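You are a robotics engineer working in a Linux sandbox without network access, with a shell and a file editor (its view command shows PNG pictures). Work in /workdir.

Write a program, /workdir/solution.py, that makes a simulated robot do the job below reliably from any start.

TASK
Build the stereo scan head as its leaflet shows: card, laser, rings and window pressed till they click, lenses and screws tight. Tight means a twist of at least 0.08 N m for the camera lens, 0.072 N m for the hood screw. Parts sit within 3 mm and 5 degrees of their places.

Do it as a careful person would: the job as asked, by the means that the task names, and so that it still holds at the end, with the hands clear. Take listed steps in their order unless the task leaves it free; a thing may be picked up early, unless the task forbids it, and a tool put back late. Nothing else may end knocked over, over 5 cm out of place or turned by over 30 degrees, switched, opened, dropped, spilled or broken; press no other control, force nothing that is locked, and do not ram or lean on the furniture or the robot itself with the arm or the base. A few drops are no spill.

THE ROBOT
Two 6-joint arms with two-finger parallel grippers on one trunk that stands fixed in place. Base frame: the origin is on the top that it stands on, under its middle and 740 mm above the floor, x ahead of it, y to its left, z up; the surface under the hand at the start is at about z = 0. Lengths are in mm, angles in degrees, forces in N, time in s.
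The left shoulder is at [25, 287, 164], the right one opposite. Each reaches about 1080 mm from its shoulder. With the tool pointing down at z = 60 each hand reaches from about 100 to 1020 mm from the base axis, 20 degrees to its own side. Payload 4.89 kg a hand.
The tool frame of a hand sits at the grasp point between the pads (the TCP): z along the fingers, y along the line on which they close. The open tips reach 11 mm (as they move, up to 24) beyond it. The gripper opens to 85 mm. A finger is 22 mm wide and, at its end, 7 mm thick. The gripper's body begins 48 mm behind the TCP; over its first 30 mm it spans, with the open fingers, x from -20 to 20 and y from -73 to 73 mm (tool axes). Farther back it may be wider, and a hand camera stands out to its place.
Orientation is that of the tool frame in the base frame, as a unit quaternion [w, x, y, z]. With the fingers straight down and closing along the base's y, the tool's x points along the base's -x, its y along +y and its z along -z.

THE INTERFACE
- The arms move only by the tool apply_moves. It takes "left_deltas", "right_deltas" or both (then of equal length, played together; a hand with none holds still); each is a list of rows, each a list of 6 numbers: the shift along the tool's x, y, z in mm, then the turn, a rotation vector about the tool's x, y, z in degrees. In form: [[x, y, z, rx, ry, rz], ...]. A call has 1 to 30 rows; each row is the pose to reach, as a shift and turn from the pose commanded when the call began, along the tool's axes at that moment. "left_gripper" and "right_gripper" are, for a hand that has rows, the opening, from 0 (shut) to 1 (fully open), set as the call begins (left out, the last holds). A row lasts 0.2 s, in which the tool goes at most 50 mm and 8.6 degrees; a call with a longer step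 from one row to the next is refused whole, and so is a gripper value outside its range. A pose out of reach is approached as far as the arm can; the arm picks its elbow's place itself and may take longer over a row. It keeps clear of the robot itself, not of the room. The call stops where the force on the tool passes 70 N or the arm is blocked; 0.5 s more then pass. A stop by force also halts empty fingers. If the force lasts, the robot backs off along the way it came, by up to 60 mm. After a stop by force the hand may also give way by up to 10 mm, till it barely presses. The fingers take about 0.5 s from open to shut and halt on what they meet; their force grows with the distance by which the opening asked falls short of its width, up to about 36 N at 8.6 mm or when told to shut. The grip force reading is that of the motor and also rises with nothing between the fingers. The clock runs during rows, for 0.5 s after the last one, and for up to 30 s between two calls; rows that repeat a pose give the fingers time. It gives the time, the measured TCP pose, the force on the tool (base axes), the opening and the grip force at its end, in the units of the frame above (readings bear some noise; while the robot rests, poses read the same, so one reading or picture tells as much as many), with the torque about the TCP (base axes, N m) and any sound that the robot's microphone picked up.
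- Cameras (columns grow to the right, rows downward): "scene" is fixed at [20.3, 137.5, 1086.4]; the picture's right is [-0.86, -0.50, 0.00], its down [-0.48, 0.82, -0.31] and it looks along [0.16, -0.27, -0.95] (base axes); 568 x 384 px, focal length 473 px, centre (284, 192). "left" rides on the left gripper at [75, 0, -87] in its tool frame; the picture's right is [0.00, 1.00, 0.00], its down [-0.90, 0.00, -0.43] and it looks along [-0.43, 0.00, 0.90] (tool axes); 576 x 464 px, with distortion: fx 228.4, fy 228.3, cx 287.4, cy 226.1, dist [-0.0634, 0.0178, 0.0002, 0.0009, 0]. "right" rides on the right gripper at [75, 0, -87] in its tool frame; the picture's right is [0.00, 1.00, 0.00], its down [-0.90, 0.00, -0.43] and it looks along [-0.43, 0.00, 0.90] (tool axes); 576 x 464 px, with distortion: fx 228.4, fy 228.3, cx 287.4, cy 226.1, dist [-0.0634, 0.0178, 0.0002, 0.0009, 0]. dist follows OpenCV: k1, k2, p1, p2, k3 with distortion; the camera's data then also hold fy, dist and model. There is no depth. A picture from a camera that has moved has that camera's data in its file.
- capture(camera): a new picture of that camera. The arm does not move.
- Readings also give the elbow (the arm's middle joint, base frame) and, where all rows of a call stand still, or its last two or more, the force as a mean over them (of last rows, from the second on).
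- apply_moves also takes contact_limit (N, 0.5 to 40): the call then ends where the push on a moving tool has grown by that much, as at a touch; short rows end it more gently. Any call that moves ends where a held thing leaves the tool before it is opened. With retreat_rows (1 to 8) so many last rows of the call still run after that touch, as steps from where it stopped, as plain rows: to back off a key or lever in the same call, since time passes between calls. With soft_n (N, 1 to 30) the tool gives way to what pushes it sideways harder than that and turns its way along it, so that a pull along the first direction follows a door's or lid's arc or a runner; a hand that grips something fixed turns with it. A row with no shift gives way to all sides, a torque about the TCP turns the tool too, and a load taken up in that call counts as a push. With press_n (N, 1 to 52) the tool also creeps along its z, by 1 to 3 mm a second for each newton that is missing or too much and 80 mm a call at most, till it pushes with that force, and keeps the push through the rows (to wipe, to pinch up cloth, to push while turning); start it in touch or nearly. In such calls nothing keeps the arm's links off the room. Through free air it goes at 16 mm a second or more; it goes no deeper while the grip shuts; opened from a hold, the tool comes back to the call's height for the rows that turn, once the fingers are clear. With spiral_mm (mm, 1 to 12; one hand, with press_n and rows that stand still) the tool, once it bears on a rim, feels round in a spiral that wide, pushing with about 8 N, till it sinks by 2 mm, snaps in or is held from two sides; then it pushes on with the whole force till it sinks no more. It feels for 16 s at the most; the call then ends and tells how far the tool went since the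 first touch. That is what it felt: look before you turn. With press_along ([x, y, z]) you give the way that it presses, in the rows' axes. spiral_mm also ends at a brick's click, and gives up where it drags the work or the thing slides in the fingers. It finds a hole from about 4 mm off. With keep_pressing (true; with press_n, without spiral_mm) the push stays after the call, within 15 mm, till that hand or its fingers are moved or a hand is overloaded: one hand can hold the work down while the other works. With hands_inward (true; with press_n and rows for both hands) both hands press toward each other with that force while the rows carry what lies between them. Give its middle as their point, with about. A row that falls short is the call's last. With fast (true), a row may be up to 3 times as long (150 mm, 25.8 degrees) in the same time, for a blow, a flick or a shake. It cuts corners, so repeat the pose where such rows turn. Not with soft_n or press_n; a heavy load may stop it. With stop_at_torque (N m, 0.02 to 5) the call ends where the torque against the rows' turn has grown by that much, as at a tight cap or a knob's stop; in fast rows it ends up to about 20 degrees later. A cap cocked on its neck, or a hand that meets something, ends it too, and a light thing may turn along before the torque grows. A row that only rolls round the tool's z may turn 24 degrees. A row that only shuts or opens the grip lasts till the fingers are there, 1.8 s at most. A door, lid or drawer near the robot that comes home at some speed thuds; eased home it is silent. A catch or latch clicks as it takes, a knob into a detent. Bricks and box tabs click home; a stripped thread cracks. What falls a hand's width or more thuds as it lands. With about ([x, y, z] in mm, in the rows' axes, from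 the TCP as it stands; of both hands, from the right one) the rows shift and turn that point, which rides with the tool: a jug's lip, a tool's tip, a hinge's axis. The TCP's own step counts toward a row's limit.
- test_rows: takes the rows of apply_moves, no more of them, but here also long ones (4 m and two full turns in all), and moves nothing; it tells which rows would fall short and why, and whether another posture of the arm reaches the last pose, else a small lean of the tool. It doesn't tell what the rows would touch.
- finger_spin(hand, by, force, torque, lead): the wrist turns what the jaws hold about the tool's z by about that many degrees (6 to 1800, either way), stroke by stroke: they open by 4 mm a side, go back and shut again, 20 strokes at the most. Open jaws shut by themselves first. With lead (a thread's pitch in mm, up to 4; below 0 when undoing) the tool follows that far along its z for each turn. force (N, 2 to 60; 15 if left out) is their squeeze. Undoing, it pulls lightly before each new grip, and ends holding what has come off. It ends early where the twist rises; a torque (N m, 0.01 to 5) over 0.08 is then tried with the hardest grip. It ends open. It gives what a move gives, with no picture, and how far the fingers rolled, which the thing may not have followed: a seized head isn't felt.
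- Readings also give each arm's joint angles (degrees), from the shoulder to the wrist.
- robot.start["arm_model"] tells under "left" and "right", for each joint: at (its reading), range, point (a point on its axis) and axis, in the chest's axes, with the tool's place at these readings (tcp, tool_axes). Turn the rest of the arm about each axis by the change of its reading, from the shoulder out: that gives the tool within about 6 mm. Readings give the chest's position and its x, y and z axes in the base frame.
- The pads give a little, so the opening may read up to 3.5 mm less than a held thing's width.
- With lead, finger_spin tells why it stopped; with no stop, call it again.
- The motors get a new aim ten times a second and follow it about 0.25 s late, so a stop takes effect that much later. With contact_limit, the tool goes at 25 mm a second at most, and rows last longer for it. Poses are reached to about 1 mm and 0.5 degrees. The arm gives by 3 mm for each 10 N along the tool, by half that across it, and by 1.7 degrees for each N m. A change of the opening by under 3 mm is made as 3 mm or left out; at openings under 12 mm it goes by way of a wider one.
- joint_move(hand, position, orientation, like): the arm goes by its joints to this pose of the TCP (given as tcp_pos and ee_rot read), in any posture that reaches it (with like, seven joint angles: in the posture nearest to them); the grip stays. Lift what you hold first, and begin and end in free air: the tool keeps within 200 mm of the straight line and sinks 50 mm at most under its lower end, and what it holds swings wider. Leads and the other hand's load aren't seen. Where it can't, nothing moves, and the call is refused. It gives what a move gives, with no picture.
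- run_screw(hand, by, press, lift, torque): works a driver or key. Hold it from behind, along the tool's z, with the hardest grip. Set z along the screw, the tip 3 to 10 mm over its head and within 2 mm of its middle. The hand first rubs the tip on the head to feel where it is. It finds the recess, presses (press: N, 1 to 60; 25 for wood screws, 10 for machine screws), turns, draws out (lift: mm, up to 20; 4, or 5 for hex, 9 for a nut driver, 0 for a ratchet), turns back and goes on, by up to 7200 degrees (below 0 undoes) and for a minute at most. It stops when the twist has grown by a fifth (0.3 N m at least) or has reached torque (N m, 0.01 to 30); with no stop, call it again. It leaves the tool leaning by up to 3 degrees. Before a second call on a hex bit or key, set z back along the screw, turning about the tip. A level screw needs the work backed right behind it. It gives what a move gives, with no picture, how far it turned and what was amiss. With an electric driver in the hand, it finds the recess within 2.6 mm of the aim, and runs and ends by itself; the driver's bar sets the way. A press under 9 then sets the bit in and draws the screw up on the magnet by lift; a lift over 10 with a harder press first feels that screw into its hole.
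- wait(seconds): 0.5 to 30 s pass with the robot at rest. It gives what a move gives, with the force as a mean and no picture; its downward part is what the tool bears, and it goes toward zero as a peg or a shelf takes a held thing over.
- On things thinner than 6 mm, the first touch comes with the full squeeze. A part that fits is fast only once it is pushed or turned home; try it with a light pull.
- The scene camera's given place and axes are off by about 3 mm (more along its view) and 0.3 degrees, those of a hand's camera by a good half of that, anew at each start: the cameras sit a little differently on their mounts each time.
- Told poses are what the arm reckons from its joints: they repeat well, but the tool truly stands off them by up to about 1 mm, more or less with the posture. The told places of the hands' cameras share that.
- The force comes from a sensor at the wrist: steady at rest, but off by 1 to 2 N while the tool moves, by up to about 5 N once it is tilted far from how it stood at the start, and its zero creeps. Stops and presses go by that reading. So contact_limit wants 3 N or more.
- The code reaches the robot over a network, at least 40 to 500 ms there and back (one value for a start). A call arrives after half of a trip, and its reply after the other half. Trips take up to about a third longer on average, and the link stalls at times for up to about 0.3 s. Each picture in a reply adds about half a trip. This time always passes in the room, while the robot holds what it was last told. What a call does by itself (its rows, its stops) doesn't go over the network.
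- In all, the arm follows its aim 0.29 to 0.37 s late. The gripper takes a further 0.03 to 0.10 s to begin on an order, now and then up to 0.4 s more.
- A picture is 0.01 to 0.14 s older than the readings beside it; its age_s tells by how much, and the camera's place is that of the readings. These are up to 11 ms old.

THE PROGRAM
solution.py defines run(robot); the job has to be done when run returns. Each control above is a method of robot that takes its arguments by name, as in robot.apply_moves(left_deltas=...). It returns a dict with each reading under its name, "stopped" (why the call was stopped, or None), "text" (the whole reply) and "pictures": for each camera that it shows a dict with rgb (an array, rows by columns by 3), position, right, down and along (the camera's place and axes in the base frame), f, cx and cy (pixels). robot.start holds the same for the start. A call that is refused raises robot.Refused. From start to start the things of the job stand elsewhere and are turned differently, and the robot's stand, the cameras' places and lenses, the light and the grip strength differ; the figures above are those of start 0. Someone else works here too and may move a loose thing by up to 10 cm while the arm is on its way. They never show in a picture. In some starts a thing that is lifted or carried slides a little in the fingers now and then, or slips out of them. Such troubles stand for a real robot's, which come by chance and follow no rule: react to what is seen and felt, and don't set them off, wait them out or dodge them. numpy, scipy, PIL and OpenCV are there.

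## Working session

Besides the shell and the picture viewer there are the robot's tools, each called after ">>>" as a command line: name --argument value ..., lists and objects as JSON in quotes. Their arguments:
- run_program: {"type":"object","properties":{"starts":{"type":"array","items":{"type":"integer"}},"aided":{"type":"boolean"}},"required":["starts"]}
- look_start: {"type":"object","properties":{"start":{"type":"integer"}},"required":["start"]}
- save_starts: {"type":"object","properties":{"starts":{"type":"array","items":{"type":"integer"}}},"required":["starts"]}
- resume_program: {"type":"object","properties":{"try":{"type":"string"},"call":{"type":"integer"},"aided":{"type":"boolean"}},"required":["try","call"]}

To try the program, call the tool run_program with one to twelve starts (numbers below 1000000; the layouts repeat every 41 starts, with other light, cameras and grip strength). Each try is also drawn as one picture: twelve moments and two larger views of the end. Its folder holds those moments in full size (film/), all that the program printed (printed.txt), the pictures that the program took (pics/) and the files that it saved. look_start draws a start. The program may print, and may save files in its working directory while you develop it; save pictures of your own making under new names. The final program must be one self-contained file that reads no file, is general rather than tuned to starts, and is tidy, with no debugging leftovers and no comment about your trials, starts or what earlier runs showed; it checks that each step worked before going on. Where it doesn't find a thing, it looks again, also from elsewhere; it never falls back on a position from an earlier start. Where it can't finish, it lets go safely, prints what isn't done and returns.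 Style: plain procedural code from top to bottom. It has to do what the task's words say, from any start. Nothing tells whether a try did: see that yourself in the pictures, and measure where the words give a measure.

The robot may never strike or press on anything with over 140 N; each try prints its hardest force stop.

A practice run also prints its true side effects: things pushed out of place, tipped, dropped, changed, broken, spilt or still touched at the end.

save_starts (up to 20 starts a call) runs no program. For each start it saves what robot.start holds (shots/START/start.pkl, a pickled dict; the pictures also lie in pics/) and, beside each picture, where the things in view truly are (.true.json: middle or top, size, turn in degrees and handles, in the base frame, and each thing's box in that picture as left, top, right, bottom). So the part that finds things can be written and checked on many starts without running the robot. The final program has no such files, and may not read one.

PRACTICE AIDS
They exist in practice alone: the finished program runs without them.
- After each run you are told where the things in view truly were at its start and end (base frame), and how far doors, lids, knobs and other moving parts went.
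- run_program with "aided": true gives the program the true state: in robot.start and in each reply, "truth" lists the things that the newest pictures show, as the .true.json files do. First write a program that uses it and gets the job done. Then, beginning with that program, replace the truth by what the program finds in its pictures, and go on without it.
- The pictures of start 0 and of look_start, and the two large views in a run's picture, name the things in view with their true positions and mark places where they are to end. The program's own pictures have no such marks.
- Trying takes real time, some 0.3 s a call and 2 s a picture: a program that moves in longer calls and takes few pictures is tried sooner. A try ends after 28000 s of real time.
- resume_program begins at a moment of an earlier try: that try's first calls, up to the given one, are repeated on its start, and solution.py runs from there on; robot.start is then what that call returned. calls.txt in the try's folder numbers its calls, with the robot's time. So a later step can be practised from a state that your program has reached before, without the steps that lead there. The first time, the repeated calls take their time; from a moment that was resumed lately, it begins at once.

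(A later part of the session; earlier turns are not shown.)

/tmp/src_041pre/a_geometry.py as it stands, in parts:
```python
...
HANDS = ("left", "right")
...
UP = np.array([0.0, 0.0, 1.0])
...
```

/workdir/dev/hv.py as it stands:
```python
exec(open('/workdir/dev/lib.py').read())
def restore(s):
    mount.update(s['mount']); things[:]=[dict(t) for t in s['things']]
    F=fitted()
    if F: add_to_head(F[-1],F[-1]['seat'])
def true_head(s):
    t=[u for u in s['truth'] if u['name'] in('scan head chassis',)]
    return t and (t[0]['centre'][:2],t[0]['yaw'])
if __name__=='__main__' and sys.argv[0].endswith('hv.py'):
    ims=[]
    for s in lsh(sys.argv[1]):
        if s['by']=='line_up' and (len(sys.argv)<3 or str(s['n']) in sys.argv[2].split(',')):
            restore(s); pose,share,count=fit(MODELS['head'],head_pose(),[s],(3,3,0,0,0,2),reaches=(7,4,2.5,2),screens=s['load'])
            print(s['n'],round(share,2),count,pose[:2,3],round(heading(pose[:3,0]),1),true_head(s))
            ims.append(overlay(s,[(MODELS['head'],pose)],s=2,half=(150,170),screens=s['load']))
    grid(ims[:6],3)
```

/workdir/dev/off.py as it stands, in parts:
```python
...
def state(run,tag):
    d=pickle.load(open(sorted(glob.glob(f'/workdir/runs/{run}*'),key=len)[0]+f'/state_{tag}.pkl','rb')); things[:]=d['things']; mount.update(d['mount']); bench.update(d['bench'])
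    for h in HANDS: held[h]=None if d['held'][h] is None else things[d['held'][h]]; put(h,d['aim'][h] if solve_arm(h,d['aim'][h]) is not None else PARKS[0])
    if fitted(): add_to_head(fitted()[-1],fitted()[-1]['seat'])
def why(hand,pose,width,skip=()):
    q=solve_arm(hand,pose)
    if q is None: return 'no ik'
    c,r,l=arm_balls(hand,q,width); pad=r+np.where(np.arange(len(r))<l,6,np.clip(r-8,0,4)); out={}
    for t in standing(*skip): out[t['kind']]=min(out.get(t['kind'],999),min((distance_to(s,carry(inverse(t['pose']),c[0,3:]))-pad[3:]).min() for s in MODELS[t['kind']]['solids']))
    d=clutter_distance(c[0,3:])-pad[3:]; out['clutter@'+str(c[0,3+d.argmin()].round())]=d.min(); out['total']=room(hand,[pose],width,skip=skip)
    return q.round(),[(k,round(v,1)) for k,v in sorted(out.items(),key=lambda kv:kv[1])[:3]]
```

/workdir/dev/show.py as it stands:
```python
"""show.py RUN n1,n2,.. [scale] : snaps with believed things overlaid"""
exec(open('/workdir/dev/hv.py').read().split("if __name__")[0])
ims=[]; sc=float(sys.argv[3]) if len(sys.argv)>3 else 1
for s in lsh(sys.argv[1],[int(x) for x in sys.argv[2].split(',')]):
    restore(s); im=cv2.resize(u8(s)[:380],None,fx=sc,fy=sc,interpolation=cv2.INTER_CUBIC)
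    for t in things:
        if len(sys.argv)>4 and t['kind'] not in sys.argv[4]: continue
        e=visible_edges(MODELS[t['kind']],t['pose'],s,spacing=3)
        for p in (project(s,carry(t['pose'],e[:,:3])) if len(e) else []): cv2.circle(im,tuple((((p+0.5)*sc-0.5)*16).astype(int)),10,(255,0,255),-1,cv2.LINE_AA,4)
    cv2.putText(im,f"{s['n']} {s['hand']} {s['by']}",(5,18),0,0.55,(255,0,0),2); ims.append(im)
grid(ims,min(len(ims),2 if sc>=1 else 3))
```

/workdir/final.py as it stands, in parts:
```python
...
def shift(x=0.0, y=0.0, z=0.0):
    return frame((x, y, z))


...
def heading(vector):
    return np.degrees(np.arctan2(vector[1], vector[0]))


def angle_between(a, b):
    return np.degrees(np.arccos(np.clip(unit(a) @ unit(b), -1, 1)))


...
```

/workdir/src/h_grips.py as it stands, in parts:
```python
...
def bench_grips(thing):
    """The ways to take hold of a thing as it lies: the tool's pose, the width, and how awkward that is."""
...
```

>>> run_program --starts '[41,42,43,45,46,47,48,50,51,54,101,98]'

```text
start 41: the program ran to its end; ended at 1837 s after 915 calls; force stops 3, the hardest at 87 N; side effects: tt leaflet was pushed out of place; picture: runs/042_start41/film.png
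truly, at the start (base frame, mm): scan head chassis middle [253.0, -59.0, 23.0], turned -92.0 degrees; copper heat sink middle [153.0, -127.0, 17.0], turned 129.0 degrees; camera module middle [16.0, 81.0, 18.0], turned 173.0 degrees; camera module middle [361.0, 216.0, 18.0], turned 138.0 degrees; scan head hood middle [353.0, -50.0, 25.0], turned -90.0 degrees; circuit card middle [379.0, -276.0, 22.0], turned -68.0 degrees; laser module middle [428.0, -173.0, 10.0], turned 91.0 degrees; camera lens middle [139.0, 86.0, 13.0], turned 40.0 degrees; camera lens middle [103.0, -49.0, 13.0], turned -162.0 degrees; lamp ring middle [302.0, 146.0, 6.0], turned -112.0 degrees; lamp ring middle [544.0, 219.0, 6.0], turned -63.0 degrees; laser window middle [156.0, -209.0, 8.0], turned -72.0 degrees; set-up leaflet middle [591.0, 520.0, 133.0], turned -90.0 degrees; scan head leaflet middle [589.0, -84.0, 133.0], turned -93.0 degrees; target tower middle [335.0, 272.0, 52.0], turned -90.0 degrees; target tower middle [335.0, 328.0, 52.0], turned -90.0 degrees
truly, at the end (base frame, mm): scan head chassis middle [256.0, -61.0, 23.0], turned -92.0 degrees; copper heat sink middle [249.0, -38.0, 23.0], turned 88.0 degrees; camera module middle [259.0, 7.0, 24.0], turned 178.0 degrees; camera module middle [253.0, -129.0, 24.0], turned 88.0 degrees; scan head hood middle [256.0, -61.0, 31.0], turned -92.0 degrees; laser module middle [251.0, -80.0, 27.0], turned 86.0 degrees; camera lens middle [139.0, 86.0, 13.0], turned 40.0 degrees; camera lens middle [103.0, -49.0, 13.0], turned -162.0 degrees; lamp ring middle [302.0, 146.0, 6.0], turned -112.0 degrees; lamp ring middle [544.0, 219.0, 6.0], turned -63.0 degrees; laser window middle [156.0, -209.0, 8.0], turned -72.0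 degrees; set-up leaflet middle [591.0, 520.0, 133.0], turned -90.0 degrees; target tower middle [335.0, 328.0, 52.0], turned -90.0 degrees
chassis: done
card: done
sink: done
laser: done
module: done
module: done
hood: done
screw: done
the screw does not keep still; trying again
the screw does not keep still; trying again
the right hand finds no free way; trying again
there is no room to take the screw; trying again
there is no room to take the screw; trying again
there is no room to take the screw; trying again
there is no room to take the screw; trying again
there is no room to take the screw; trying again
there is no room to take the screw; trying again
the right hand missed the screw; trying again
the screw does not keep still; trying again
not done: screw, lens, lens, ring, ring, window

start 42: the program ran to its end; ended at 2392 s after 1006 calls; force stops 0; side effects: none; picture: runs/042_start42/film.png
truly, at the start (base frame, mm): scan head chassis middle [188.0, -75.0, 23.0], turned 174.0 degrees; copper heat sink middle [241.0, 9.0, 17.0], turned -95.0 degrees; camera module middle [105.0, 110.0, 18.0], turned 29.0 degrees; camera module middle [87.0, 192.0, 18.0], turned 111.0 degrees; scan head hood middle [360.0, -63.0, 25.0], turned -92.0 degrees; circuit card middle [362.0, -271.0, 22.0], turned -59.0 degrees; laser module middle [509.0, -313.0, 10.0], turned 177.0 degrees; camera lens middle [238.0, 102.0, 13.0], turned 133.0 degrees; camera lens middle [149.0, 38.0, 13.0], turned 108.0 degrees; hood screw middle [424.0, -172.0, 3.0], turned -144.0 degrees; lamp ring middle [417.0, 130.0, 6.0], turned 180.0 degrees; lamp ring middle [339.0, 198.0, 6.0], turned 19.0 degrees; laser window middle [188.0, -210.0, 8.0], turned -94.0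 degrees; target tower middle [335.0, 272.0, 52.0], turned -90.0 degrees; scan head leaflet middle [592.0, -56.0, 133.0], turned -91.0 degrees; target tower middle [335.0, 328.0, 52.0], turned -90.0 degrees
truly, at the end (base frame, mm): camera module middle [240.0, -62.0, 24.0], turned 30.0 degrees; camera module middle [123.0, -131.0, 24.0], turned -150.0 degrees; scan head hood middle [182.0, -97.0, 31.0], turned -150.0 degrees; camera lens middle [238.0, 102.0, 13.0], turned 133.0 degrees; camera lens middle [149.0, 38.0, 13.0], turned 108.0 degrees; lamp ring middle [417.0, 130.0, 6.0], turned 180.0 degrees; lamp ring middle [339.0, 198.0, 6.0], turned 19.0 degrees; laser window middle [188.0, -210.0, 8.0], turned -94.0 degrees; set-up leaflet middle [592.0, 520.0, 133.0], turned -90.0 degrees; target tower middle [335.0, 328.0, 52.0], turned -90.0 degrees
chassis: done
card: done
sink: done
the right hand missed the laser; trying again
laser: done
module: done
module: done
hood: done
the screw is not tight; trying again
the screw does not go in; trying again
the screw does not go in; trying again
the screw does not go in; trying again
the screw is not tight; trying again
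there is no room to take the screw; trying again
not done: screw, screw, lens, lens, ring, ring, window

start 43: the program ran to its end; ended at 1570 s after 737 calls; force stops 0; side effects: none; picture: runs/042_start43/film.png
truly, at the start (base frame, mm): scan head chassis middle [274.0, -80.0, 23.0], turned -86.0 degrees; copper heat sink middle [189.0, -51.0, 17.0], turned 49.0 degrees; camera module middle [259.0, 144.0, 18.0], turned -13.0 degrees; camera module middle [204.0, 95.0, 18.0], turned -24.0 degrees; scan head hood middle [354.0, -79.0, 25.0], turned -90.0 degrees; circuit card middle [370.0, -302.0, 22.0], turned -61.0 degrees; camera lens middle [459.0, 220.0, 13.0], turned 56.0 degrees; camera lens middle [166.0, -136.0, 13.0], turned -151.0 degrees; lamp ring middle [102.0, 196.0, 6.0], turned 74.0 degrees; lamp ring middle [355.0, 100.0, 6.0], turned -58.0 degrees; laser window middle [221.0, -252.0, 8.0], turned -77.0 degrees; scan head leaflet middle [596.0, -133.0, 133.0], turned -89.0 degrees; cross screwdriver middle [454.0, -78.0, 15.0], turned -88.0 degrees; turntable leaflet middle [517.0, -815.0, 133.0], turned -90.0 degrees; roller middle [333.0, -615.0, 27.0], turned 0.0 degrees; roller holder middle [273.0, -615.0, 16.0], turned -90.0 degrees
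truly, at the end (base frame, mm): scan head chassis middle [277.0, -82.0, 23.0], turned -104.0 degrees; camera module middle [294.0, -16.0, 24.0], turned -13.0 degrees; scan head hood middle [277.0, -81.0, 31.0], turned -105.0 degrees; camera lens middle [294.0, -16.0, 58.0], turned 155.0 degrees; camera lens middle [260.0, -148.0, 58.0], turned -1.0 degrees; hood screw middle [303.0, 19.0, 40.0], turned -12.0 degrees; lamp ring middle [294.0, -16.0, 55.0], turned 149.0 degrees; lamp ring middle [260.0, -147.0, 55.0], turned -162.0 degrees; laser window middle [268.0, -100.0, 57.0], turned 165.0 degrees; set-up leaflet middle [592.0, 470.0, 133.0], turned -90.0 degrees
chassis: done
card: done
sink: done
laser: done
module: done
module: done
hood: done
screw: done
the right hand missed the screw; trying again
screw: done
lens: done
lens: done
ring: done
ring: done
window: done
The scan head is built.

start 45: the program ran to its end; ended at 1685 s after 761 calls; force stops 0; side effects: none; picture: runs/042_start45/film.png
truly, at the start (base frame, mm): scan head chassis middle [264.0, -53.0, 23.0], turned -90.0 degrees; copper heat sink middle [287.0, -419.0, 17.0], turned -25.0 degrees; camera module middle [167.0, 218.0, 18.0], turned 79.0 degrees; camera module middle [124.0, 126.0, 18.0], turned -16.0 degrees; scan head hood middle [347.0, -53.0, 25.0], turned -95.0 degrees; circuit card middle [380.0, -310.0, 22.0], turned -99.0 degrees; laser module middle [217.0, -251.0, 10.0], turned -117.0 degrees; camera lens middle [435.0, 132.0, 13.0], turned -32.0 degrees; camera lens middle [186.0, 18.0, 13.0], turned -100.0 degrees; lamp ring middle [289.0, 137.0, 6.0], turned -122.0 degrees; lamp ring middle [430.0, 272.0, 6.0], turned -165.0 degrees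; laser window middle [112.0, -18.0, 8.0], turned 125.0 degrees; scan head leaflet middle [574.0, -53.0, 133.0], turned -91.0 degrees; cross screwdriver middle [427.0, -93.0, 15.0], turned -88.0 degrees; card and screw holder middle [358.0, -307.0, 8.0], turned -99.0 degrees; target tower middle [335.0, 272.0, 52.0], turned -90.0 degrees
truly, at the end (base frame, mm): scan head chassis middle [277.0, -58.0, 23.0], turned -98.0 degrees; camera module middle [287.0, 9.0, 24.0], turned 83.0 degrees; scan head hood middle [277.0, -58.0, 31.0], turned -98.0 degrees; camera lens middle [267.0, -125.0, 58.0], turned 177.0 degrees; camera lens middle [287.0, 9.0, 58.0], turned -24.0 degrees; lamp ring middle [287.0, 9.0, 56.0], turned -41.0 degrees; hood screw middle [292.0, 45.0, 40.0], turned 21.0 degrees; lamp ring middle [267.0, -125.0, 55.0], turned 67.0 degrees; laser window middle [270.0, -77.0, 57.0], turned 14.0 degrees; set-up leaflet middle [592.0, 520.0, 133.0], turned -90.0 degrees; target tower middle [335.0, 328.0, 52.0], turned -90.0 degrees
chassis: done
card: done
sink: done
laser: done
module: done
module: done
hood: done
screw: done
screw: done
lens: done
lens: done
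ring: done
ring: done
window: done
The scan head is built.

start 46: the program ran to its end; ended at 926 s after 548 calls; force stops 0; side effects: none; picture: runs/042_start46/film.png
truly, at the start (base frame, mm): scan head chassis middle [258.0, -50.0, 23.0], turned -90.0 degrees; copper heat sink middle [125.0, -83.0, 17.0], turned -64.0 degrees; camera module middle [183.0, -63.0, 18.0], turned -57.0 degrees; camera module middle [407.0, 70.0, 18.0], turned -104.0 degrees; scan head hood middle [35.0, -198.0, 25.0], turned 76.0 degrees; circuit card middle [385.0, -276.0, 22.0], turned -94.0 degrees; laser module middle [216.0, -296.0, 10.0], turned 163.0 degrees; camera lens middle [133.0, 42.0, 13.0], turned 68.0 degrees; camera lens middle [222.0, 204.0, 13.0], turned 155.0 degrees; hood screw middle [452.0, -195.0, 3.0], turned 145.0 degrees; lamp ring middle [316.0, 138.0, 6.0], turned -110.0 degrees; hood screw middle [361.0, 20.0, 3.0], turned 12.0 degrees; lamp ring middle [341.0, -78.0, 6.0], turned 87.0 degrees; laser window middle [313.0, -403.0, 8.0], turned -64.0 degrees; scan head leaflet middle [580.0, 43.0, 133.0], turned -89.0 degrees; card and screw holder middle [362.0, -274.0, 8.0], turned -94.0 degrees
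truly, at the end (base frame, mm): scan head chassis middle [258.0, -49.0, 23.0], turned -90.0 degrees; copper heat sink middle [250.0, -27.0, 23.0], turned 89.0 degrees; camera module middle [183.0, -63.0, 18.0], turned -57.0 degrees; camera module middle [407.0, 70.0, 18.0], turned -104.0 degrees; scan head hood middle [35.0, -198.0, 25.0], turned 76.0 degrees; circuit card middle [276.0, -49.0, 26.0], turned -90.0 degrees; laser module middle [216.0, -296.0, 10.0], turned 163.0 degrees; camera lens middle [133.0, 42.0, 13.0], turned 68.0 degrees; camera lens middle [222.0, 204.0, 13.0], turned 155.0 degrees; hood screw middle [452.0, -195.0, 3.0], turned 145.0 degrees; lamp ring middle [316.0, 138.0, 6.0], turned -110.0 degrees; hood screw middle [361.0, 20.0, 3.0], turned 12.0 degrees; lamp ring middle [341.0, -78.0, 6.0], turned 87.0 degrees; laser window middle [313.0, -403.0, 8.0], turned -64.0 degrees; set-up leaflet middle [592.0, 520.0, 133.0], turned -90.0 degrees; target tower middle [335.0, 328.0, 52.0], turned -90.0 degrees
chassis: done
card: done
sink: done
not done: laser, module, module, hood, screw, screw, lens, lens, ring, ring, window

start 47: the program ran to its end; ended at 2098 s after 863 calls; force stops 0; side effects: none; picture: runs/042_start47/film.png
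truly, at the start (base frame, mm): scan head chassis middle [267.0, -60.0, 23.0], turned -95.0 degrees; copper heat sink middle [134.0, -297.0, 17.0], turned -4.0 degrees; camera module middle [141.0, -73.0, 18.0], turned -102.0 degrees; camera module middle [342.0, 186.0, 18.0], turned -68.0 degrees; scan head hood middle [364.0, -32.0, 25.0], turned -90.0 degrees; circuit card middle [398.0, -302.0, 22.0], turned -105.0 degrees; laser module middle [214.0, -307.0, 10.0], turned -175.0 degrees; camera lens middle [516.0, 207.0, 13.0], turned 32.0 degrees; camera lens middle [281.0, 175.0, 13.0], turned -71.0 degrees; lamp ring middle [120.0, 92.0, 6.0], turned 75.0 degrees; lamp ring middle [427.0, 128.0, 6.0], turned 85.0 degrees; laser window middle [128.0, -167.0, 8.0], turned 42.0 degrees; scan head leaflet middle [581.0, -93.0, 133.0], turned -94.0 degrees; cross screwdriver middle [431.0, -40.0, 15.0], turned -91.0 degrees; card and screw holder middle [377.0, -296.0, 8.0], turned -105.0 degrees; target tower middle [335.0, 272.0, 52.0], turned -90.0 degrees
truly, at the end (base frame, mm): scan head chassis middle [262.0, -56.0, 23.0], turned -103.0 degrees; camera module middle [278.0, 10.0, 24.0], turned 78.0 degrees; scan head hood middle [262.0, -56.0, 31.0], turned -103.0 degrees; camera lens middle [278.0, 10.0, 58.0], turned 153.0 degrees; camera lens middle [246.0, -122.0, 58.0], turned 162.0 degrees; lamp ring middle [278.0, 10.0, 55.0], turned -104.0 degrees; hood screw middle [286.0, 45.0, 40.0], turned 36.0 degrees; lamp ring middle [247.0, -122.0, 55.0], turned -24.0 degrees; laser window middle [254.0, -74.0, 57.0], turned -105.0 degrees; set-up leaflet middle [592.0, 520.0, 133.0], turned -90.0 degrees; target tower middle [335.0, 328.0, 52.0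], turned -90.0 degrees
chassis: done
card: done
sink: done
laser: done
module: done
module: done
hood: done
the screw slipped out of the left hand; trying again
the screw slipped out of the left hand; trying again
the left hand missed the screw; trying again
screw: done
screw: done
lens: done
lens: done
ring: done
ring: done
window: done
The scan head is built.

start 48: the program ran to its end; ended at 1921 s after 889 calls; force stops 0; side effects: none; picture: runs/042_start48/film.png
truly, at the start (base frame, mm): scan head chassis middle [176.0, -68.0, 23.0], turned 1.0 degrees; copper heat sink middle [127.0, -211.0, 17.0], turned -84.0 degrees; camera module middle [109.0, 127.0, 18.0], turned -126.0 degrees; camera module middle [269.0, 187.0, 18.0], turned 11.0 degrees; scan head hood middle [344.0, -51.0, 25.0], turned -87.0 degrees; circuit card middle [367.0, -314.0, 22.0], turned -77.0 degrees; laser module middle [172.0, 11.0, 10.0], turned 104.0 degrees; camera lens middle [247.0, 61.0, 13.0], turned -19.0 degrees; camera lens middle [174.0, 110.0, 13.0], turned -43.0 degrees; hood screw middle [450.0, -316.0, 3.0], turned 23.0 degrees; lamp ring middle [430.0, 69.0, 6.0], turned 1.0 degrees; lamp ring middle [440.0, 262.0, 6.0], turned 128.0 degrees; laser window middle [242.0, -219.0, 8.0], turned 174.0 degrees; scan head leaflet middle [596.0, -77.0, 133.0], turned -89.0 degrees; target tower middle [335.0, 272.0, 52.0], turned -90.0 degrees; target tower middle [335.0, 328.0, 52.0], turned -90.0 degrees
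truly, at the end (base frame, mm): camera module middle [159.0, -138.0, 24.0], turned -123.0 degrees; scan head hood middle [197.0, -81.0, 31.0], turned 56.0 degrees; camera lens middle [159.0, -138.0, 58.0], turned 43.0 degrees; camera lens middle [235.0, -25.0, 58.0], turned -29.0 degrees; lamp ring middle [235.0, -25.0, 55.0], turned -168.0 degrees; hood screw middle [139.0, -168.0, 40.0], turned 86.0 degrees; lamp ring middle [159.0, -138.0, 55.0], turned -56.0 degrees; laser window middle [212.0, -67.0, 57.0], turned -7.0 degrees; set-up leaflet middle [592.0, 520.0, 133.0], turned -90.0 degrees; target tower middle [335.0, 328.0, 52.0], turned -90.0 degrees
chassis: done
card: done
sink: done
laser: done
module: done
module: done
hood: done
screw: done
the right hand missed the screw; trying again
the screw slipped out of the right hand; trying again
the screw slipped out of the right hand; trying again
screw: done
lens: done
the lens does not go in; trying again
lens: done
ring: done
ring: done
window: done
The scan head is built.

start 50: the program ran to its end; ended at 1659 s after 759 calls; force stops 0; side effects: none; picture: runs/042_start50/film.png
truly, at the start (base frame, mm): scan head chassis middle [252.0, -26.0, 23.0], turned -92.0 degrees; copper heat sink middle [405.0, -156.0, 17.0], turned -132.0 degrees; camera module middle [105.0, 132.0, 18.0], turned 15.0 degrees; camera module middle [485.0, 276.0, 18.0], turned 65.0 degrees; scan head hood middle [127.0, -50.0, 25.0], turned -80.0 degrees; circuit card middle [361.0, -308.0, 22.0], turned -96.0 degrees; laser module middle [203.0, -207.0, 10.0], turned -88.0 degrees; camera lens middle [344.0, 24.0, 13.0], turned -143.0 degrees; camera lens middle [237.0, 163.0, 13.0],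 turned -170.0 degrees; lamp ring middle [132.0, 272.0, 6.0], turned 10.0 degrees; lamp ring middle [395.0, 149.0, 6.0], turned 150.0 degrees; target tower middle [335.0, 272.0, 52.0], turned -90.0 degrees; scan head leaflet middle [591.0, -33.0, 133.0], turned -89.0 degrees; target tower middle [335.0, 328.0, 52.0], turned -90.0 degrees; thumb screw middle [273.0, 272.0, 39.0], turned -90.0 degrees; cross screwdriver middle [419.0, -12.0, 15.0], turned -84.0 degrees
truly, at the end (base frame, mm): scan head chassis middle [256.0, -28.0, 23.0], turned -99.0 degrees; camera module middle [268.0, 39.0, 24.0], turned 172.0 degrees; scan head hood middle [257.0, -28.0, 31.0], turned -99.0 degrees; camera lens middle [245.0, -95.0, 58.0], turned -7.0 degrees; camera lens middle [268.0, 39.0, 58.0], turned -25.0 degrees; lamp ring middle [268.0, 39.0, 55.0], turned 35.0 degrees; hood screw middle [273.0, 74.0, 40.0], turned -10.0 degrees; lamp ring middle [246.0, -95.0, 55.0], turned 20.0 degrees; laser window middle [250.0, -47.0, 57.0], turned 143.0 degrees; set-up leaflet middle [591.0, 520.0, 133.0], turned -90.0 degrees; target tower middle [335.0, 328.0, 52.0], turned -90.0 degrees
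chassis: done
card: done
sink: done
laser: done
module: done
module: done
hood: done
screw: done
screw: done
lens: done
lens: done
ring: done
the ring does not go in; trying again
ring: done
window: done
The scan head is built.

start 51: the program ran to its end; ended at 1526 s after 740 calls; force stops 0; side effects: none; picture: runs/042_start51/film.png
truly, at the start (base frame, mm): scan head chassis middle [308.0, -124.0, 23.0], turned -85.0 degrees; copper heat sink middle [239.0, -242.0, 17.0], turned -82.0 degrees; camera module middle [171.0, 5.0, 18.0], turned -126.0 degrees; camera module middle [326.0, 147.0, 18.0], turned 134.0 degrees; scan head hood middle [404.0, -123.0, 25.0], turned -88.0 degrees; circuit card middle [420.0, -337.0, 22.0], turned -80.0 degrees; laser module middle [302.0, -302.0, 10.0], turned 72.0 degrees; camera lens middle [187.0, -118.0, 13.0], turned 19.0 degrees; camera lens middle [484.0, 89.0, 13.0], turned -163.0 degrees; hood screw middle [218.0, -422.0, 3.0], turned 47.0 degrees; lamp ring middle [225.0, 90.0, 6.0], turned -23.0 degrees; hood screw middle [242.0, -203.0, 3.0], turned -69.0 degrees; lamp ring middle [363.0, 55.0, 6.0], turned 31.0 degrees; laser window middle [536.0, -341.0, 8.0], turned 14.0 degrees; scan head leaflet middle [638.0, -42.0, 133.0], turned -90.0 degrees; roller middle [383.0, -615.0, 27.0], turned 0.0 degrees
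truly, at the end (base frame, mm): scan head chassis middle [294.0, -123.0, 23.0], turned -108.0 degrees; camera module middle [314.0, -58.0, 24.0], turned 164.0 degrees; scan head hood middle [294.0, -123.0, 31.0], turned -108.0 degrees; laser module middle [284.0, -140.0, 27.0], turned 73.0 degrees; camera lens middle [314.0, -58.0, 58.0], turned 154.0 degrees; camera lens middle [273.0, -187.0, 58.0], turned 166.0 degrees; lamp ring middle [315.0, -58.0, 55.0], turned 52.0 degrees; hood screw middle [262.0, -222.0, 40.0], turned 164.0 degrees; lamp ring middle [273.0, -187.0, 55.0], turned -92.0 degrees; laser window middle [284.0, -140.0, 57.0], turned -109.0 degrees; set-up leaflet middle [642.0, 470.0, 133.0], turned -90.0 degrees
chassis: done
card: done
sink: done
laser: done
module: done
module: done
hood: done
screw: done
the right hand missed the screw; trying again
screw: done
lens: done
lens: done
ring: done
ring: done
window: done
The scan head is built.

start 54: the program ran to its end; ended at 2892 s after 1198 calls; force stops 0; side effects: none; picture: runs/042_start54/film.png
truly, at the start (base frame, mm): scan head chassis middle [218.0, -374.0, 23.0], turned 92.0 degrees; copper heat sink middle [195.0, -94.0, 17.0], turned 47.0 degrees; camera module middle [215.0, 139.0, 18.0], turned 0.0 degrees; camera module middle [130.0, -106.0, 18.0], turned 30.0 degrees; scan head hood middle [355.0, -71.0, 25.0], turned -75.0 degrees; circuit card middle [385.0, -301.0, 22.0], turned -91.0 degrees; laser module middle [453.0, -364.0, 10.0], turned 147.0 degrees; camera lens middle [92.0, 5.0, 13.0], turned 130.0 degrees; camera lens middle [270.0, 137.0, 13.0], turned 178.0 degrees; hood screw middle [234.0, -80.0, 3.0], turned 156.0 degrees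; lamp ring middle [444.0, 118.0, 6.0], turned -74.0 degrees; hood screw middle [250.0, -147.0, 3.0], turned -126.0 degrees; lamp ring middle [584.0, 78.0, 6.0], turned 80.0 degrees; laser window middle [117.0, -202.0, 8.0], turned -153.0 degrees; cross screwdriver middle [477.0, -72.0, 15.0], turned -85.0 degrees; scan head leaflet middle [632.0, -223.0, 133.0], turned -92.0 degrees
truly, at the end (base frame, mm): scan head chassis middle [180.0, 61.0, 23.0], turned 115.0 degrees; scan head hood middle [180.0, 60.0, 31.0], turned 115.0 degrees; lamp ring middle [444.0, 118.0, 6.0], turned -74.0 degrees; lamp ring middle [584.0, 78.0, 6.0], turned 80.0 degrees; laser window middle [117.0, -202.0, 8.0], turned -153.0 degrees; set-up leaflet middle [642.0, 470.0, 133.0], turned -90.0 degrees
chassis: done
card: done
sink: done
laser: done
module: done
module: done
hood: done
the screw does not go in; trying again
the screw does not go in; trying again
screw: done
the left hand missed the screw; trying again
screw: done
lens: done
not done: lens, ring, ring, window

start 101: the program ran to its end; ended at 1592 s after 729 calls; force stops 0; side effects: none; picture: runs/042_start101/film.png
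truly, at the start (base frame, mm): scan head chassis middle [189.0, -148.0, 23.0], turned -80.0 degrees; copper heat sink middle [452.0, -424.0, 17.0], turned 43.0 degrees; camera module middle [262.0, 62.0, 18.0], turned -68.0 degrees; camera module middle [141.0, 104.0, 18.0], turned -99.0 degrees; scan head hood middle [403.0, -100.0, 25.0], turned -90.0 degrees; circuit card middle [460.0, -297.0, 22.0], turned -81.0 degrees; laser module middle [326.0, -284.0, 10.0], turned 171.0 degrees; camera lens middle [410.0, 148.0, 13.0], turned -139.0 degrees; camera lens middle [299.0, -20.0, 13.0], turned -11.0 degrees; hood screw middle [275.0, -114.0, 3.0], turned -131.0 degrees; lamp ring middle [380.0, 74.0, 6.0], turned 57.0 degrees; lamp ring middle [515.0, 174.0, 6.0], turned 6.0 degrees; laser window middle [281.0, -351.0, 8.0], turned 174.0 degrees; scan head leaflet middle [648.0, -108.0, 133.0], turned -91.0 degrees; card and screw holder middle [438.0, -300.0, 8.0], turned -81.0 degrees; target tower middle [385.0, 222.0, 52.0], turned -90.0 degrees
truly, at the end (base frame, mm): scan head chassis middle [184.0, -140.0, 23.0], turned -93.0 degrees; camera module middle [188.0, -72.0, 24.0], turned -92.0 degrees; scan head hood middle [184.0, -140.0, 31.0], turned -93.0 degrees; camera lens middle [180.0, -208.0, 58.0], turned 15.0 degrees; camera lens middle [188.0, -72.0, 58.0], turned 165.0 degrees; lamp ring middle [188.0, -71.0, 56.0], turned -126.0 degrees; hood screw middle [190.0, -36.0, 40.0], turned -9.0 degrees; lamp ring middle [180.0, -208.0, 56.0], turned -86.0 degrees; laser window middle [179.0, -160.0, 57.0], turned 23.0 degrees; set-up leaflet middle [642.0, 470.0, 133.0], turned -90.0 degrees; target tower middle [385.0, 278.0, 52.0],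 turned -90.0 degrees
chassis: done
card: done
sink: done
laser: done
module: done
module: done
hood: done
screw: done
screw: done
lens: done
lens: done
ring: done
ring: done
window: done
The scan head is built.

start 98: the program ran to its end; ended at 1722 s after 725 calls; force stops 0; side effects: none; picture: runs/042_start98/film.png
truly, at the start (base frame, mm): scan head chassis middle [102.0, -151.0, 23.0], turned -173.0 degrees; copper heat sink middle [468.0, -340.0, 17.0], turned -53.0 degrees; camera module middle [156.0, -28.0, 18.0], turned -75.0 degrees; camera module middle [408.0, 243.0, 18.0], turned -7.0 degrees; scan head hood middle [314.0, -65.0, 25.0], turned 87.0 degrees; circuit card middle [385.0, -278.0, 22.0], turned -74.0 degrees; laser module middle [253.0, -280.0, 10.0], turned 172.0 degrees; camera lens middle [116.0, 227.0, 13.0], turned -44.0 degrees; camera lens middle [214.0, 87.0, 13.0], turned -57.0 degrees; hood screw middle [383.0, -81.0, 3.0], turned 45.0 degrees; lamp ring middle [276.0, 174.0, 6.0], turned 179.0 degrees; hood screw middle [362.0, -389.0, 3.0], turned -139.0 degrees; lamp ring middle [358.0, 154.0, 6.0], turned -73.0 degrees; laser window middle [214.0, -336.0, 8.0], turned 41.0 degrees; card and screw holder middle [364.0, -285.0, 8.0], turned -74.0 degrees; scan head leaflet middle [588.0, -20.0, 133.0], turned -88.0 degrees
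truly, at the end (base frame, mm): camera module middle [29.0, -140.0, 24.0], turned -3.0 degrees; camera module middle [164.0, -149.0, 24.0], turned -3.0 degrees; scan head hood middle [96.0, -145.0, 31.0], turned 176.0 degrees; laser module middle [77.0, -139.0, 27.0], turned 94.0 degrees; camera lens middle [164.0, -149.0, 58.0], turned -105.0 degrees; camera lens middle [29.0, -140.0, 58.0], turned -77.0 degrees; lamp ring middle [164.0, -149.0, 55.0], turned 71.0 degrees; hood screw middle [200.0, -151.0, 40.0], turned 162.0 degrees; lamp ring middle [28.0, -140.0, 55.0], turned 103.0 degrees; laser window middle [76.0, -140.0, 57.0], turned 155.0 degrees; set-up leaflet middle [592.0, 520.0, 133.0], turned -90.0 degrees; target tower middle [335.0, 328.0, 52.0], turned -90.0 degrees
chassis: done
card: done
sink: done
the left hand missed the laser; trying again
laser: done
module: done
module: done
hood: done
the left hand missed the screw; trying again
screw: done
screw: done
lens: done
lens: done
ring: done
ring: done
window: done
The scan head is built.
```

```bash
cd /workdir; echo == 46; dev/sm 042_start46 'zzz' 140 | awk '/===== 3/{p=1} p' | head -30; grep "found" runs/042_start46/log.txt | cut -c1-110 | head -60
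```

```text
== 46
===== 3 laser 140
 > way laser left 7.7 False 36 40.0
 > close laser [0.38 0.31 0.21 0.16 0.13 0.11] 0.2 [ 0. -1.76 2.87 -0.74 -0. 0. ]
 > way laser left 6.32 False 36 40.0
 > close laser [0.4 0.31 0.17 0.17 0.14 0.09] 0.22 [ 0. -0.13 2.55 0.45 0. -0. ]
 > way laser left 6.32 False 36 40.0
 > close laser [0.38 0.31 0.24 0.18 0.16 0.11] 0.21 [ 0. -0.12 1.97 0.34 0. -0. ]
 > way laser left 6.32 False 36 40.0
 > close laser [0.37 0.31 0.23 0.21 0.16 0.13] 0.21 [ 0. -0.14 2.4 0.49 0. -0. ]
 > way laser left 6.32 False 36 40.0
 > close laser [0.39 0.31 0.25 0.15 0.15 0.1 ] 0.22 [ 0. 0.36 1.95 0.48 0. -0. ]
 > head 0.99 1 2504 [-0.83 -1.46 0. 0. 0. 0.6 ]
 > head 1.03 1 2765 [-0.26 0.46 0. 0. 0. -0.02]
 > head 1.04 1 3056 [ 0.07 -0.24 0. 0. 0. -0.02]
 > head 1.03 1 1738 [ 1.22 1.24 0. 0. 0. -0.5 ]
 > head 0.96 1 2948 [-0.9 -1.51 0. 0. 0. 0.51]
 > head 0.98 1 2838 [-0.17 0.21 0. 0. 0. -0. ]
 > LATE
 > cpu 198.16 real 932.98
  > found chassis 0.94 [258.49 -49.89   0.  ] [0. 0. 1.] False [0. 0.]
  > found hood 0.97 [  36.79 -198.59    0.  ] [0. 0. 1.] False [0. 0.]
  > found holder 0.95 [ 363.16 -275.77    0.  ] [0. 0. 1.] False [0. 0.]
  > found driver 0.81 [ 420.45 -169.73    3.69] [0.02 1.   0.07] False [0. 0.]
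  > found card 0.71 [ 387.68 -277.79    4.  ] [0. 0. 1.] False [0. 0.]
  > found module 0.85 [183.67 -62.73   0.  ] [0. 0. 1.] False [0. 0.]
  > found module 0.81 [406.72  70.45   0.  ] [0. 0. 1.] False [0. 0.]
  > found laser 0.89 [ 236.2  -303.23   10.  ] [-0.95  0.3   0.  ] False [0. 0.]
  > found window 0.85 [ 312.57 -404.91    0.  ] [0. 0. 1.] False [0. 0.]
  > found ring 0.79 [341.2  -78.42   0.  ] [0. 0. 1.] False [0. 0.]
  > found ring 0.77 [316.15 138.56   0.  ] [0. 0. 1.] False [0. 0.]
  > found lens 0.82 [203.31 213.07  12.  ] [ 0.91 -0.41  0.05] False [0. 0.]
  > found lens 0.7 [140.47  61.54  12.  ] [-0.37 -0.93  0.05] False [0. 0.]
  > found sink 0.82 [126.01 -83.71   0.  ] [0. 0. 1.] False [0. 0.]
  > found screw 0.9 [ 455.46 -184.43    1.98] [-0.18 -0.98  0.11] False [0. 0.]
  > found screw 0.81 [368.09   9.09   1.98] [-0.56  0.82  0.11] False [0. 0.]
  > found laser 0.77 [ 236.16 -301.44   10.  ] [-0.96  0.29  0.  ] False [0. 0.]
  > found laser 0.67 [ 236.41 -301.62   10.  ] [-0.96  0.29  0.  ] False [0. 0.]
  > found laser 0.59 [ 236.04 -301.49   10.  ] [-0.96  0.29  0.  ] False [0. 0.]
  > found laser 0.52 [ 236.21 -301.28   10.  ] [-0.96  0.28  0.  ] False [0. 0.]
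  > found hood 0.95 [  36.51 -198.46    0.  ] [0. 0. 1.] False [0. 0.]
  > found holder 0.87 [ 363.58 -276.09    0.  ] [0. 0. 1.] False [0. 0.]
  > found driver 0.84 [ 421.11 -168.8     3.69] [0.02 1.   0.07] False [0. 0.]
  > found module 0.88 [406.8   70.38   0.  ] [0. 0. 1.] False [0. 0.]
  > found module 0.86 [183.68 -62.85   0.  ] [0. 0. 1.] False [0. 0.]
  > found window 0.82 [ 312.82 -404.85    0.  ] [0. 0. 1.] False [0. 0.]
  > found ring 0.79 [341.33 -78.48   0.  ] [0. 0. 1.] False [0. 0.]
  > found ring 0.77 [316.21 138.64   0.  ] [0. 0. 1.] False [0. 0.]
  > found lens 0.85 [140.26  61.75  12.  ] [-0.37 -0.93  0.05] False [0. 0.]
  > found lens 0.79 [203.31 212.8   12.  ] [ 0.91 -0.41  0.05] False [0. 0.]
  > found screw 0.88 [ 455.86 -184.26    1.98] [-0.2  -0.97  0.11] False [0. 0.]
  > found screw 0.76 [368.26   9.45   1.98] [-0.58  0.81  0.11] False [0. 0.]
  > found hood 0.96 [  37.01 -198.59    0.  ] [0. 0. 1.] False [0. 0.]
  > found holder 0.94 [ 363.38 -275.53    0.  ] [0. 0. 1.] False [0. 0.]
  > found driver 0.8 [ 421.07 -169.9     3.69] [0.02 1.   0.07] False [0. 0.]
  > found module 0.84 [183.69 -62.84   0.  ] [0. 0. 1.] False [0. 0.]
  > found module 0.83 [407.14  70.08   0.  ] [0. 0. 1.] False [0. 0.]
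  > found window 0.85 [ 312.78 -405.25    0.  ] [0. 0. 1.] False [0. 0.]
  > found ring 0.77 [341.11 -78.44   0.  ] [0. 0. 1.] False [0. 0.]
  > found ring 0.76 [316.22 138.38   0.  ] [0. 0. 1.] False [0. 0.]
  > found lens 0.78 [203.53 213.4   12.  ] [ 0.91 -0.42  0.05] False [0. 0.]
  > found lens 0.75 [140.22  61.64  12.  ] [-0.37 -0.93  0.05] False [0. 0.]
  > found screw 0.87 [ 455.39 -184.21    1.98] [-0.17 -0.98  0.11] False [0. 0.]
  > found screw 0.77 [368.34   9.28   1.98] [-0.57  0.81  0.11] False [0. 0.]
  > found hood 0.84 [  35.85 -198.59    0.  ] [0. 0. 1.] False [0. 0.]
  > found holder 0.92 [ 363.27 -275.66    0.  ] [0. 0. 1.] False [0. 0.]
  > found driver 0.83 [ 420.82 -169.42    3.69] [0.02 1.   0.07] False [0. 0.]
  > found module 0.86 [183.55 -62.85   0.  ] [0. 0. 1.] False [0. 0.]
  > found module 0.84 [406.96  70.31   0.  ] [0. 0. 1.] False [0. 0.]
  > found window 0.9 [ 312.55 -405.04    0.  ] [0. 0. 1.] False [0. 0.]
  > found ring 0.83 [342.4  -79.08   0.  ] [0. 0. 1.] False [0. 0.]
  > found ring 0.78 [316.13 138.63   0.  ] [0. 0. 1.] False [0. 0.]
  > found lens 0.83 [203.36 213.23  12.  ] [ 0.91 -0.41  0.05] False [0. 0.]
  > found lens 0.78 [140.57  61.45  12.  ] [-0.38 -0.92  0.05] False [0. 0.]
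  > found screw 0.84 [ 455.91 -184.02    1.98] [-0.2  -0.97  0.11] False [0. 0.]
  > found screw 0.78 [368.57   8.87   1.98] [-0.57  0.81  0.11] False [0. 0.]
  > found hood 0.97 [  36.81 -198.83    0.  ] [0. 0. 1.] False [0. 0.]
  > found holder 0.91 [ 363.35 -275.3     0.  ] [0. 0. 1.] False [0. 0.]
  > found driver 0.81 [ 420.43 -169.55    3.69] [0.03 1.   0.07] False [0. 0.]
  > found module 0.79 [183.85 -62.83   0.  ] [0. 0. 1.] False [0. 0.]
```

```bash
cd /workdir; ns=$(awk '/===== 3/{p=1} p' runs/042_start46/log.txt | grep "snap" | head -4 | sed 's/#\([0-9]*\).*/\1/' | paste -sd,); echo $ns; python3 dev/show.py 042_start46 $ns 1 laser
```

```text
146,158,161,163
```

View /workdir/v/a.png

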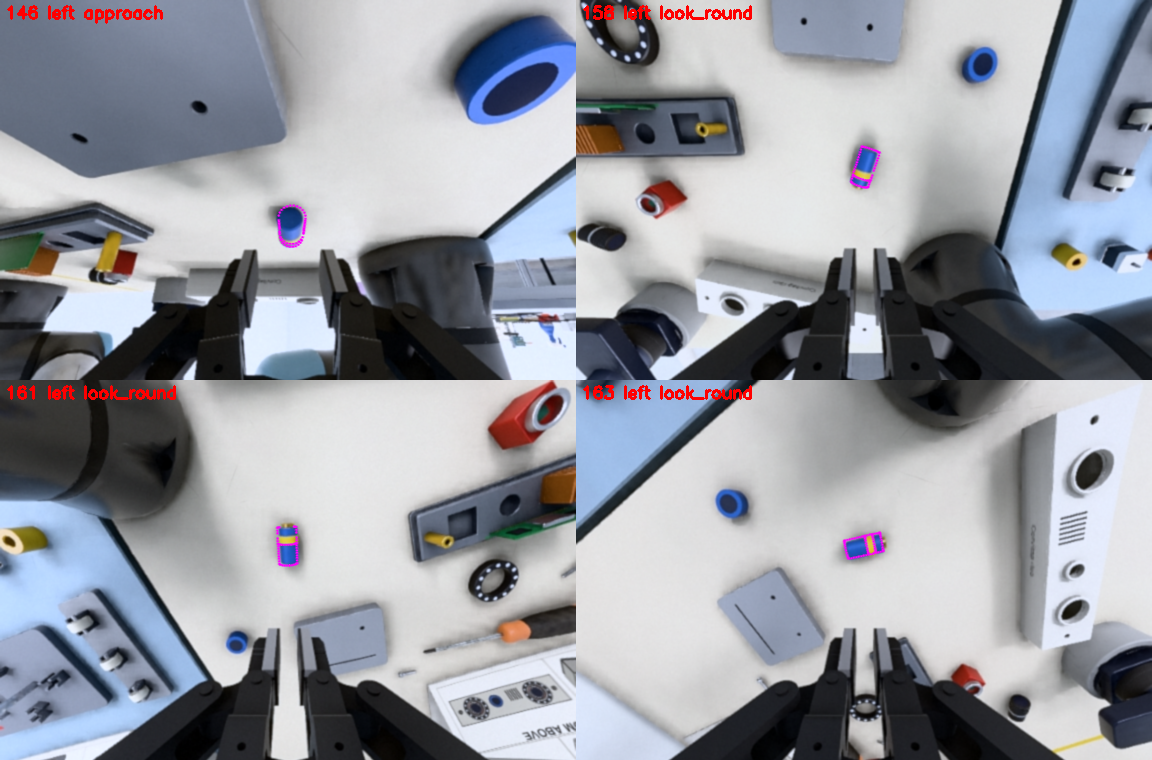

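```bash
cd /workdir; cat > /tmp/t.py <<'E'
exec(open('/workdir/dev/off.py').read())
state('042_start46',2)
th=[t for t in things if t['kind']=='laser'][0]
for pose,w,a in bench_grips(th)[:12]:
    for h in HANDS: print(h,round(angle_between(pose[:3,2],-UP)),round(heading(pose[:3,0])),a,why(h,pose,w+8,[th]),why(h,pose@shift(z=-50),w+8,[th]))
E
python3 /tmp/t.py | head -12 | cut -c1-260; echo == 41;  dev/sm 042_start41 'touch|probe|> top' 130 | awk '/===== 8/{p=1} p' | head -40
```

```text
left 0 -17 2.355487317669665e-33 (array([  66.,   44.,   77.,  121.,   90., -131.]), [('total', np.float64(-8.7)), ('holder', np.float64(64.8)), ('chassis', np.float64(86.1))]) (array([  66.,   40.,   75.,  115.,   90., -131.]), [('total', np.float64(5.1)), ('
right 0 -17 2.355487317669665e-33 no ik (array([  -6.,  -46.,  157.,  111.,   90., -168.]), [('total', np.float64(2.8)), ('hood', np.float64(50.8)), ('holder', np.float64(79.6))])
left 0 73 16.0 (array([ 67.,  43.,  79., 122.,  90., -40.]), [('total', np.float64(-7.1)), ('holder', np.float64(50.1)), ('chassis', np.float64(75.5))]) (array([ 67.,  40.,  77., 117.,  90., -40.]), [('total', np.float64(8.7)), ('holder', np.float64(76.2)), ('
right 0 73 16.0 no ik no ik
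left 0 163 3.0 (array([ 66.,  44.,  77., 121.,  90.,  49.]), [('total', np.float64(-8.7)), ('holder', np.float64(64.8)), ('chassis', np.float64(86.1))]) (array([ 66.,  40.,  75., 115.,  90.,  49.]), [('total', np.float64(5.1)), ('holder', np.float64(79.6)), ('
right 0 163 3.0 no ik (array([ -6., -46., 157., 111.,  90.,  12.]), [('total', np.float64(-31.0)), ('hood', np.float64(50.8)), ('holder', np.float64(79.6))])
left 0 -107 16.0 (array([ 67.,  43.,  79., 122.,  90., 140.]), [('total', np.float64(-7.1)), ('holder', np.float64(50.1)), ('window', np.float64(86.1))]) (array([ 67.,  40.,  77., 117.,  90., 140.]), [('total', np.float64(8.7)), ('holder', np.float64(76.2)), (
right 0 -107 16.0 no ik no ik
left 20 -17 6.333333333333334 (array([  61.,   50.,   64.,   99.,   76., -138.]), [('total', np.float64(-0.6)), ('holder', np.float64(53.2)), ('window', np.float64(76.7))]) (array([  60.,   49.,   59.,   92.,   76., -139.]), [('total', np.float64(4.3)), ('hold
right 20 -17 6.333333333333334 no ik no ik
left 20 73 22.333333333333332 (array([ 62.,  38.,  95., 148.,  76., -43.]), [('total', np.float64(20.0)), ('chassis', np.float64(29.8)), ('holder', np.float64(47.6))]) (array([ 61.,  32.,  97., 143.,  76., -45.]), [('total', np.float64(46.5)), ('chassis', np.f
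right 20 73 22.333333333333332 (array([ 20., -15., 155., 127., 106., 129.]), [('total', np.float64(29.2)), ('chassis', np.float64(29.8)), ('hood', np.float64(44.8))]) (array([ 23., -21., 148., 114., 105., 132.]), [('total', np.float64(42.0)), ('hood', np.float
== 41
===== 8 screw 388
 > way screw left 30.1 False 20 0.0
 > close screw [0.45 0.36 0.42 0.37 0.36 0.2 ] 0.43 [ 0.16 1.3 1.51 0.36 0. -0.04]
 > way screw left 30.21 False 20 0.0
 > close screw [0.4 0.35 0.39 0.28 0.24 0.15] 0.44 [ 0.3 -1.45 2.74 -2.56 0. 0.28]
 > way screw right 8.03 False 20 20.0
 > close screw [0.08 0.15 0.43 0.39 0.38 0.37 0.34 0.25 0.2 0.11 0.07] 0.5 [ 2.09 3.92 19.24 -44.56 0. 4.84]
 > way screw right 6.63 rough 43.52 20.55
 > close screw [0.11 0.15 0.37 0.36 0.36 0.35 0.34 0.29 0.29 0.25 0.22 0.06] 0.45 [ 4.93 -18.7 45.42 169.15 0. -18.38]
 > way screw right -6.43 rough 52.53 28.07
 > close screw [0.22 0.24 0.61 0.61 0.59 0.56 0.56 0.55 0.51 0.44 0.42 0.38 0.37 0.37 0.33 0.28 0.28 0.26 0.25 0.24 0.23 0.23 0.22
 > way screw right -6.91 rough 51.91 26.0
 > close screw [0.09 0.04 0.46 0.27] 0.45 [ 1.14 1.16 10.48 68.52 0. -7.44]
 > way screw right 30.29 False 20 0.0
 > close screw [0.12 0.07] 0.21 [-0.22 -1.41 -2.06 1.18 0. -0.13]
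 > way screw right 32.63 False 25 45.0
 > close screw [0. 0.06] 0.18 [0. 0. 0. 0. 0. 0.]
 > way screw right 33.78 False 20 0.0
 > close screw [0.22 0.24] 0.17 [-0.05 1.76 -0.49 1.39 0. -0.15]
 > way screw right 33.61 False 20 0.0
 > close screw [0.35 0.27 0.7 0.55 0.52 0.52 0.48 0.47 0.39 0.33 0.32 0.32 0.31 0.31 0.27 0.23 0.13] 0.8 [ 2.55 -0.47 23.51 -79.1 
 > way screw right 32.88 False 25 45.0
 > close screw [0.24 0.22 0.68 0.66 0.65 0.6 0.6 0.6 0.54 0.54 0.54 0.52 0.52 0.51 0.5 0.5 0.5 0.49 0.46 0.43 0.42 0.42 0.41 0.38 
 > way screw right 33.5 False 25 45.0
 > close screw [0.3 0.22 0.6 0.54 0.53 0.52 0.51 0.46 0.44 0.44 0.44 0.39 0.38 0.37 0.36 0.36 0.35 0.34 0.34 0.33 0.33 0.3 0.29 0.
 > way screw right 33.64 False 25 45.0
 > close screw [0.22 0.24 0.7 0.65 0.55 0.55 0.5 0.48 0.45 0.43 0.36 0.36 0.32 0.28 0.26 0.22 0.21 0.18] 0.79 [ 0.31 -5.43 2.89 14
 > TROUBLE the screw does not keep still
 > way screw right 33.52 False 20 0.0
 > close screw [0.17 0. 0.57 0.54 0.51 0.51 0.51 0.51 0.51 0.5 0.46 0.44 0.44 0.43 0.39 0.39 0.37 0.36 0.36 0.35 0.34 0.33 0.32 0.
 > way screw right 32.77 False 25 45.0
 > close screw [0. 0.03 0.56 0.54 0.53 0.52 0.49 0.48 0.46 0.46 0.43 0.43 0.28 0.27] 0.69 [ -1.1 32.34 -10.09 -19.22 0. 2.09]
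 > way screw right 33.75 False 25 45.0
 > close screw [0.31 0.21 0.73 0.61 0.59 0.56 0.54 0.52 0.52 0.52 0.51 0.48 0.48 0.48 0.47 0.47 0.46 0.43 0.39 0.37 0.35 0.3 0.29 
 > way screw right 33.42 False 25 45.0
 > close screw [0.22 0.29 0.67 0.53 0.53 0.52 0.48 0.46 0.45 0.42 0.36 0.36 0.36 0.36 0.35 0.35 0.3 0.3 0.28 0.21 0.17 0.04] 0.84 
 > TROUBLE the screw does not keep still
 > way screw right 33.42 False 20 0.0
 > close screw [0.19 0.19 0.66 0.55 0.54 0.53 0.52 0.5 0.48 0.48 0.48 0.43 0.41 0.41 0.4 0.39 0.39 0.38 0.37 0.36 0.36 0.33 0.32 0
 > way screw right 32.35 False 20 0.0
```

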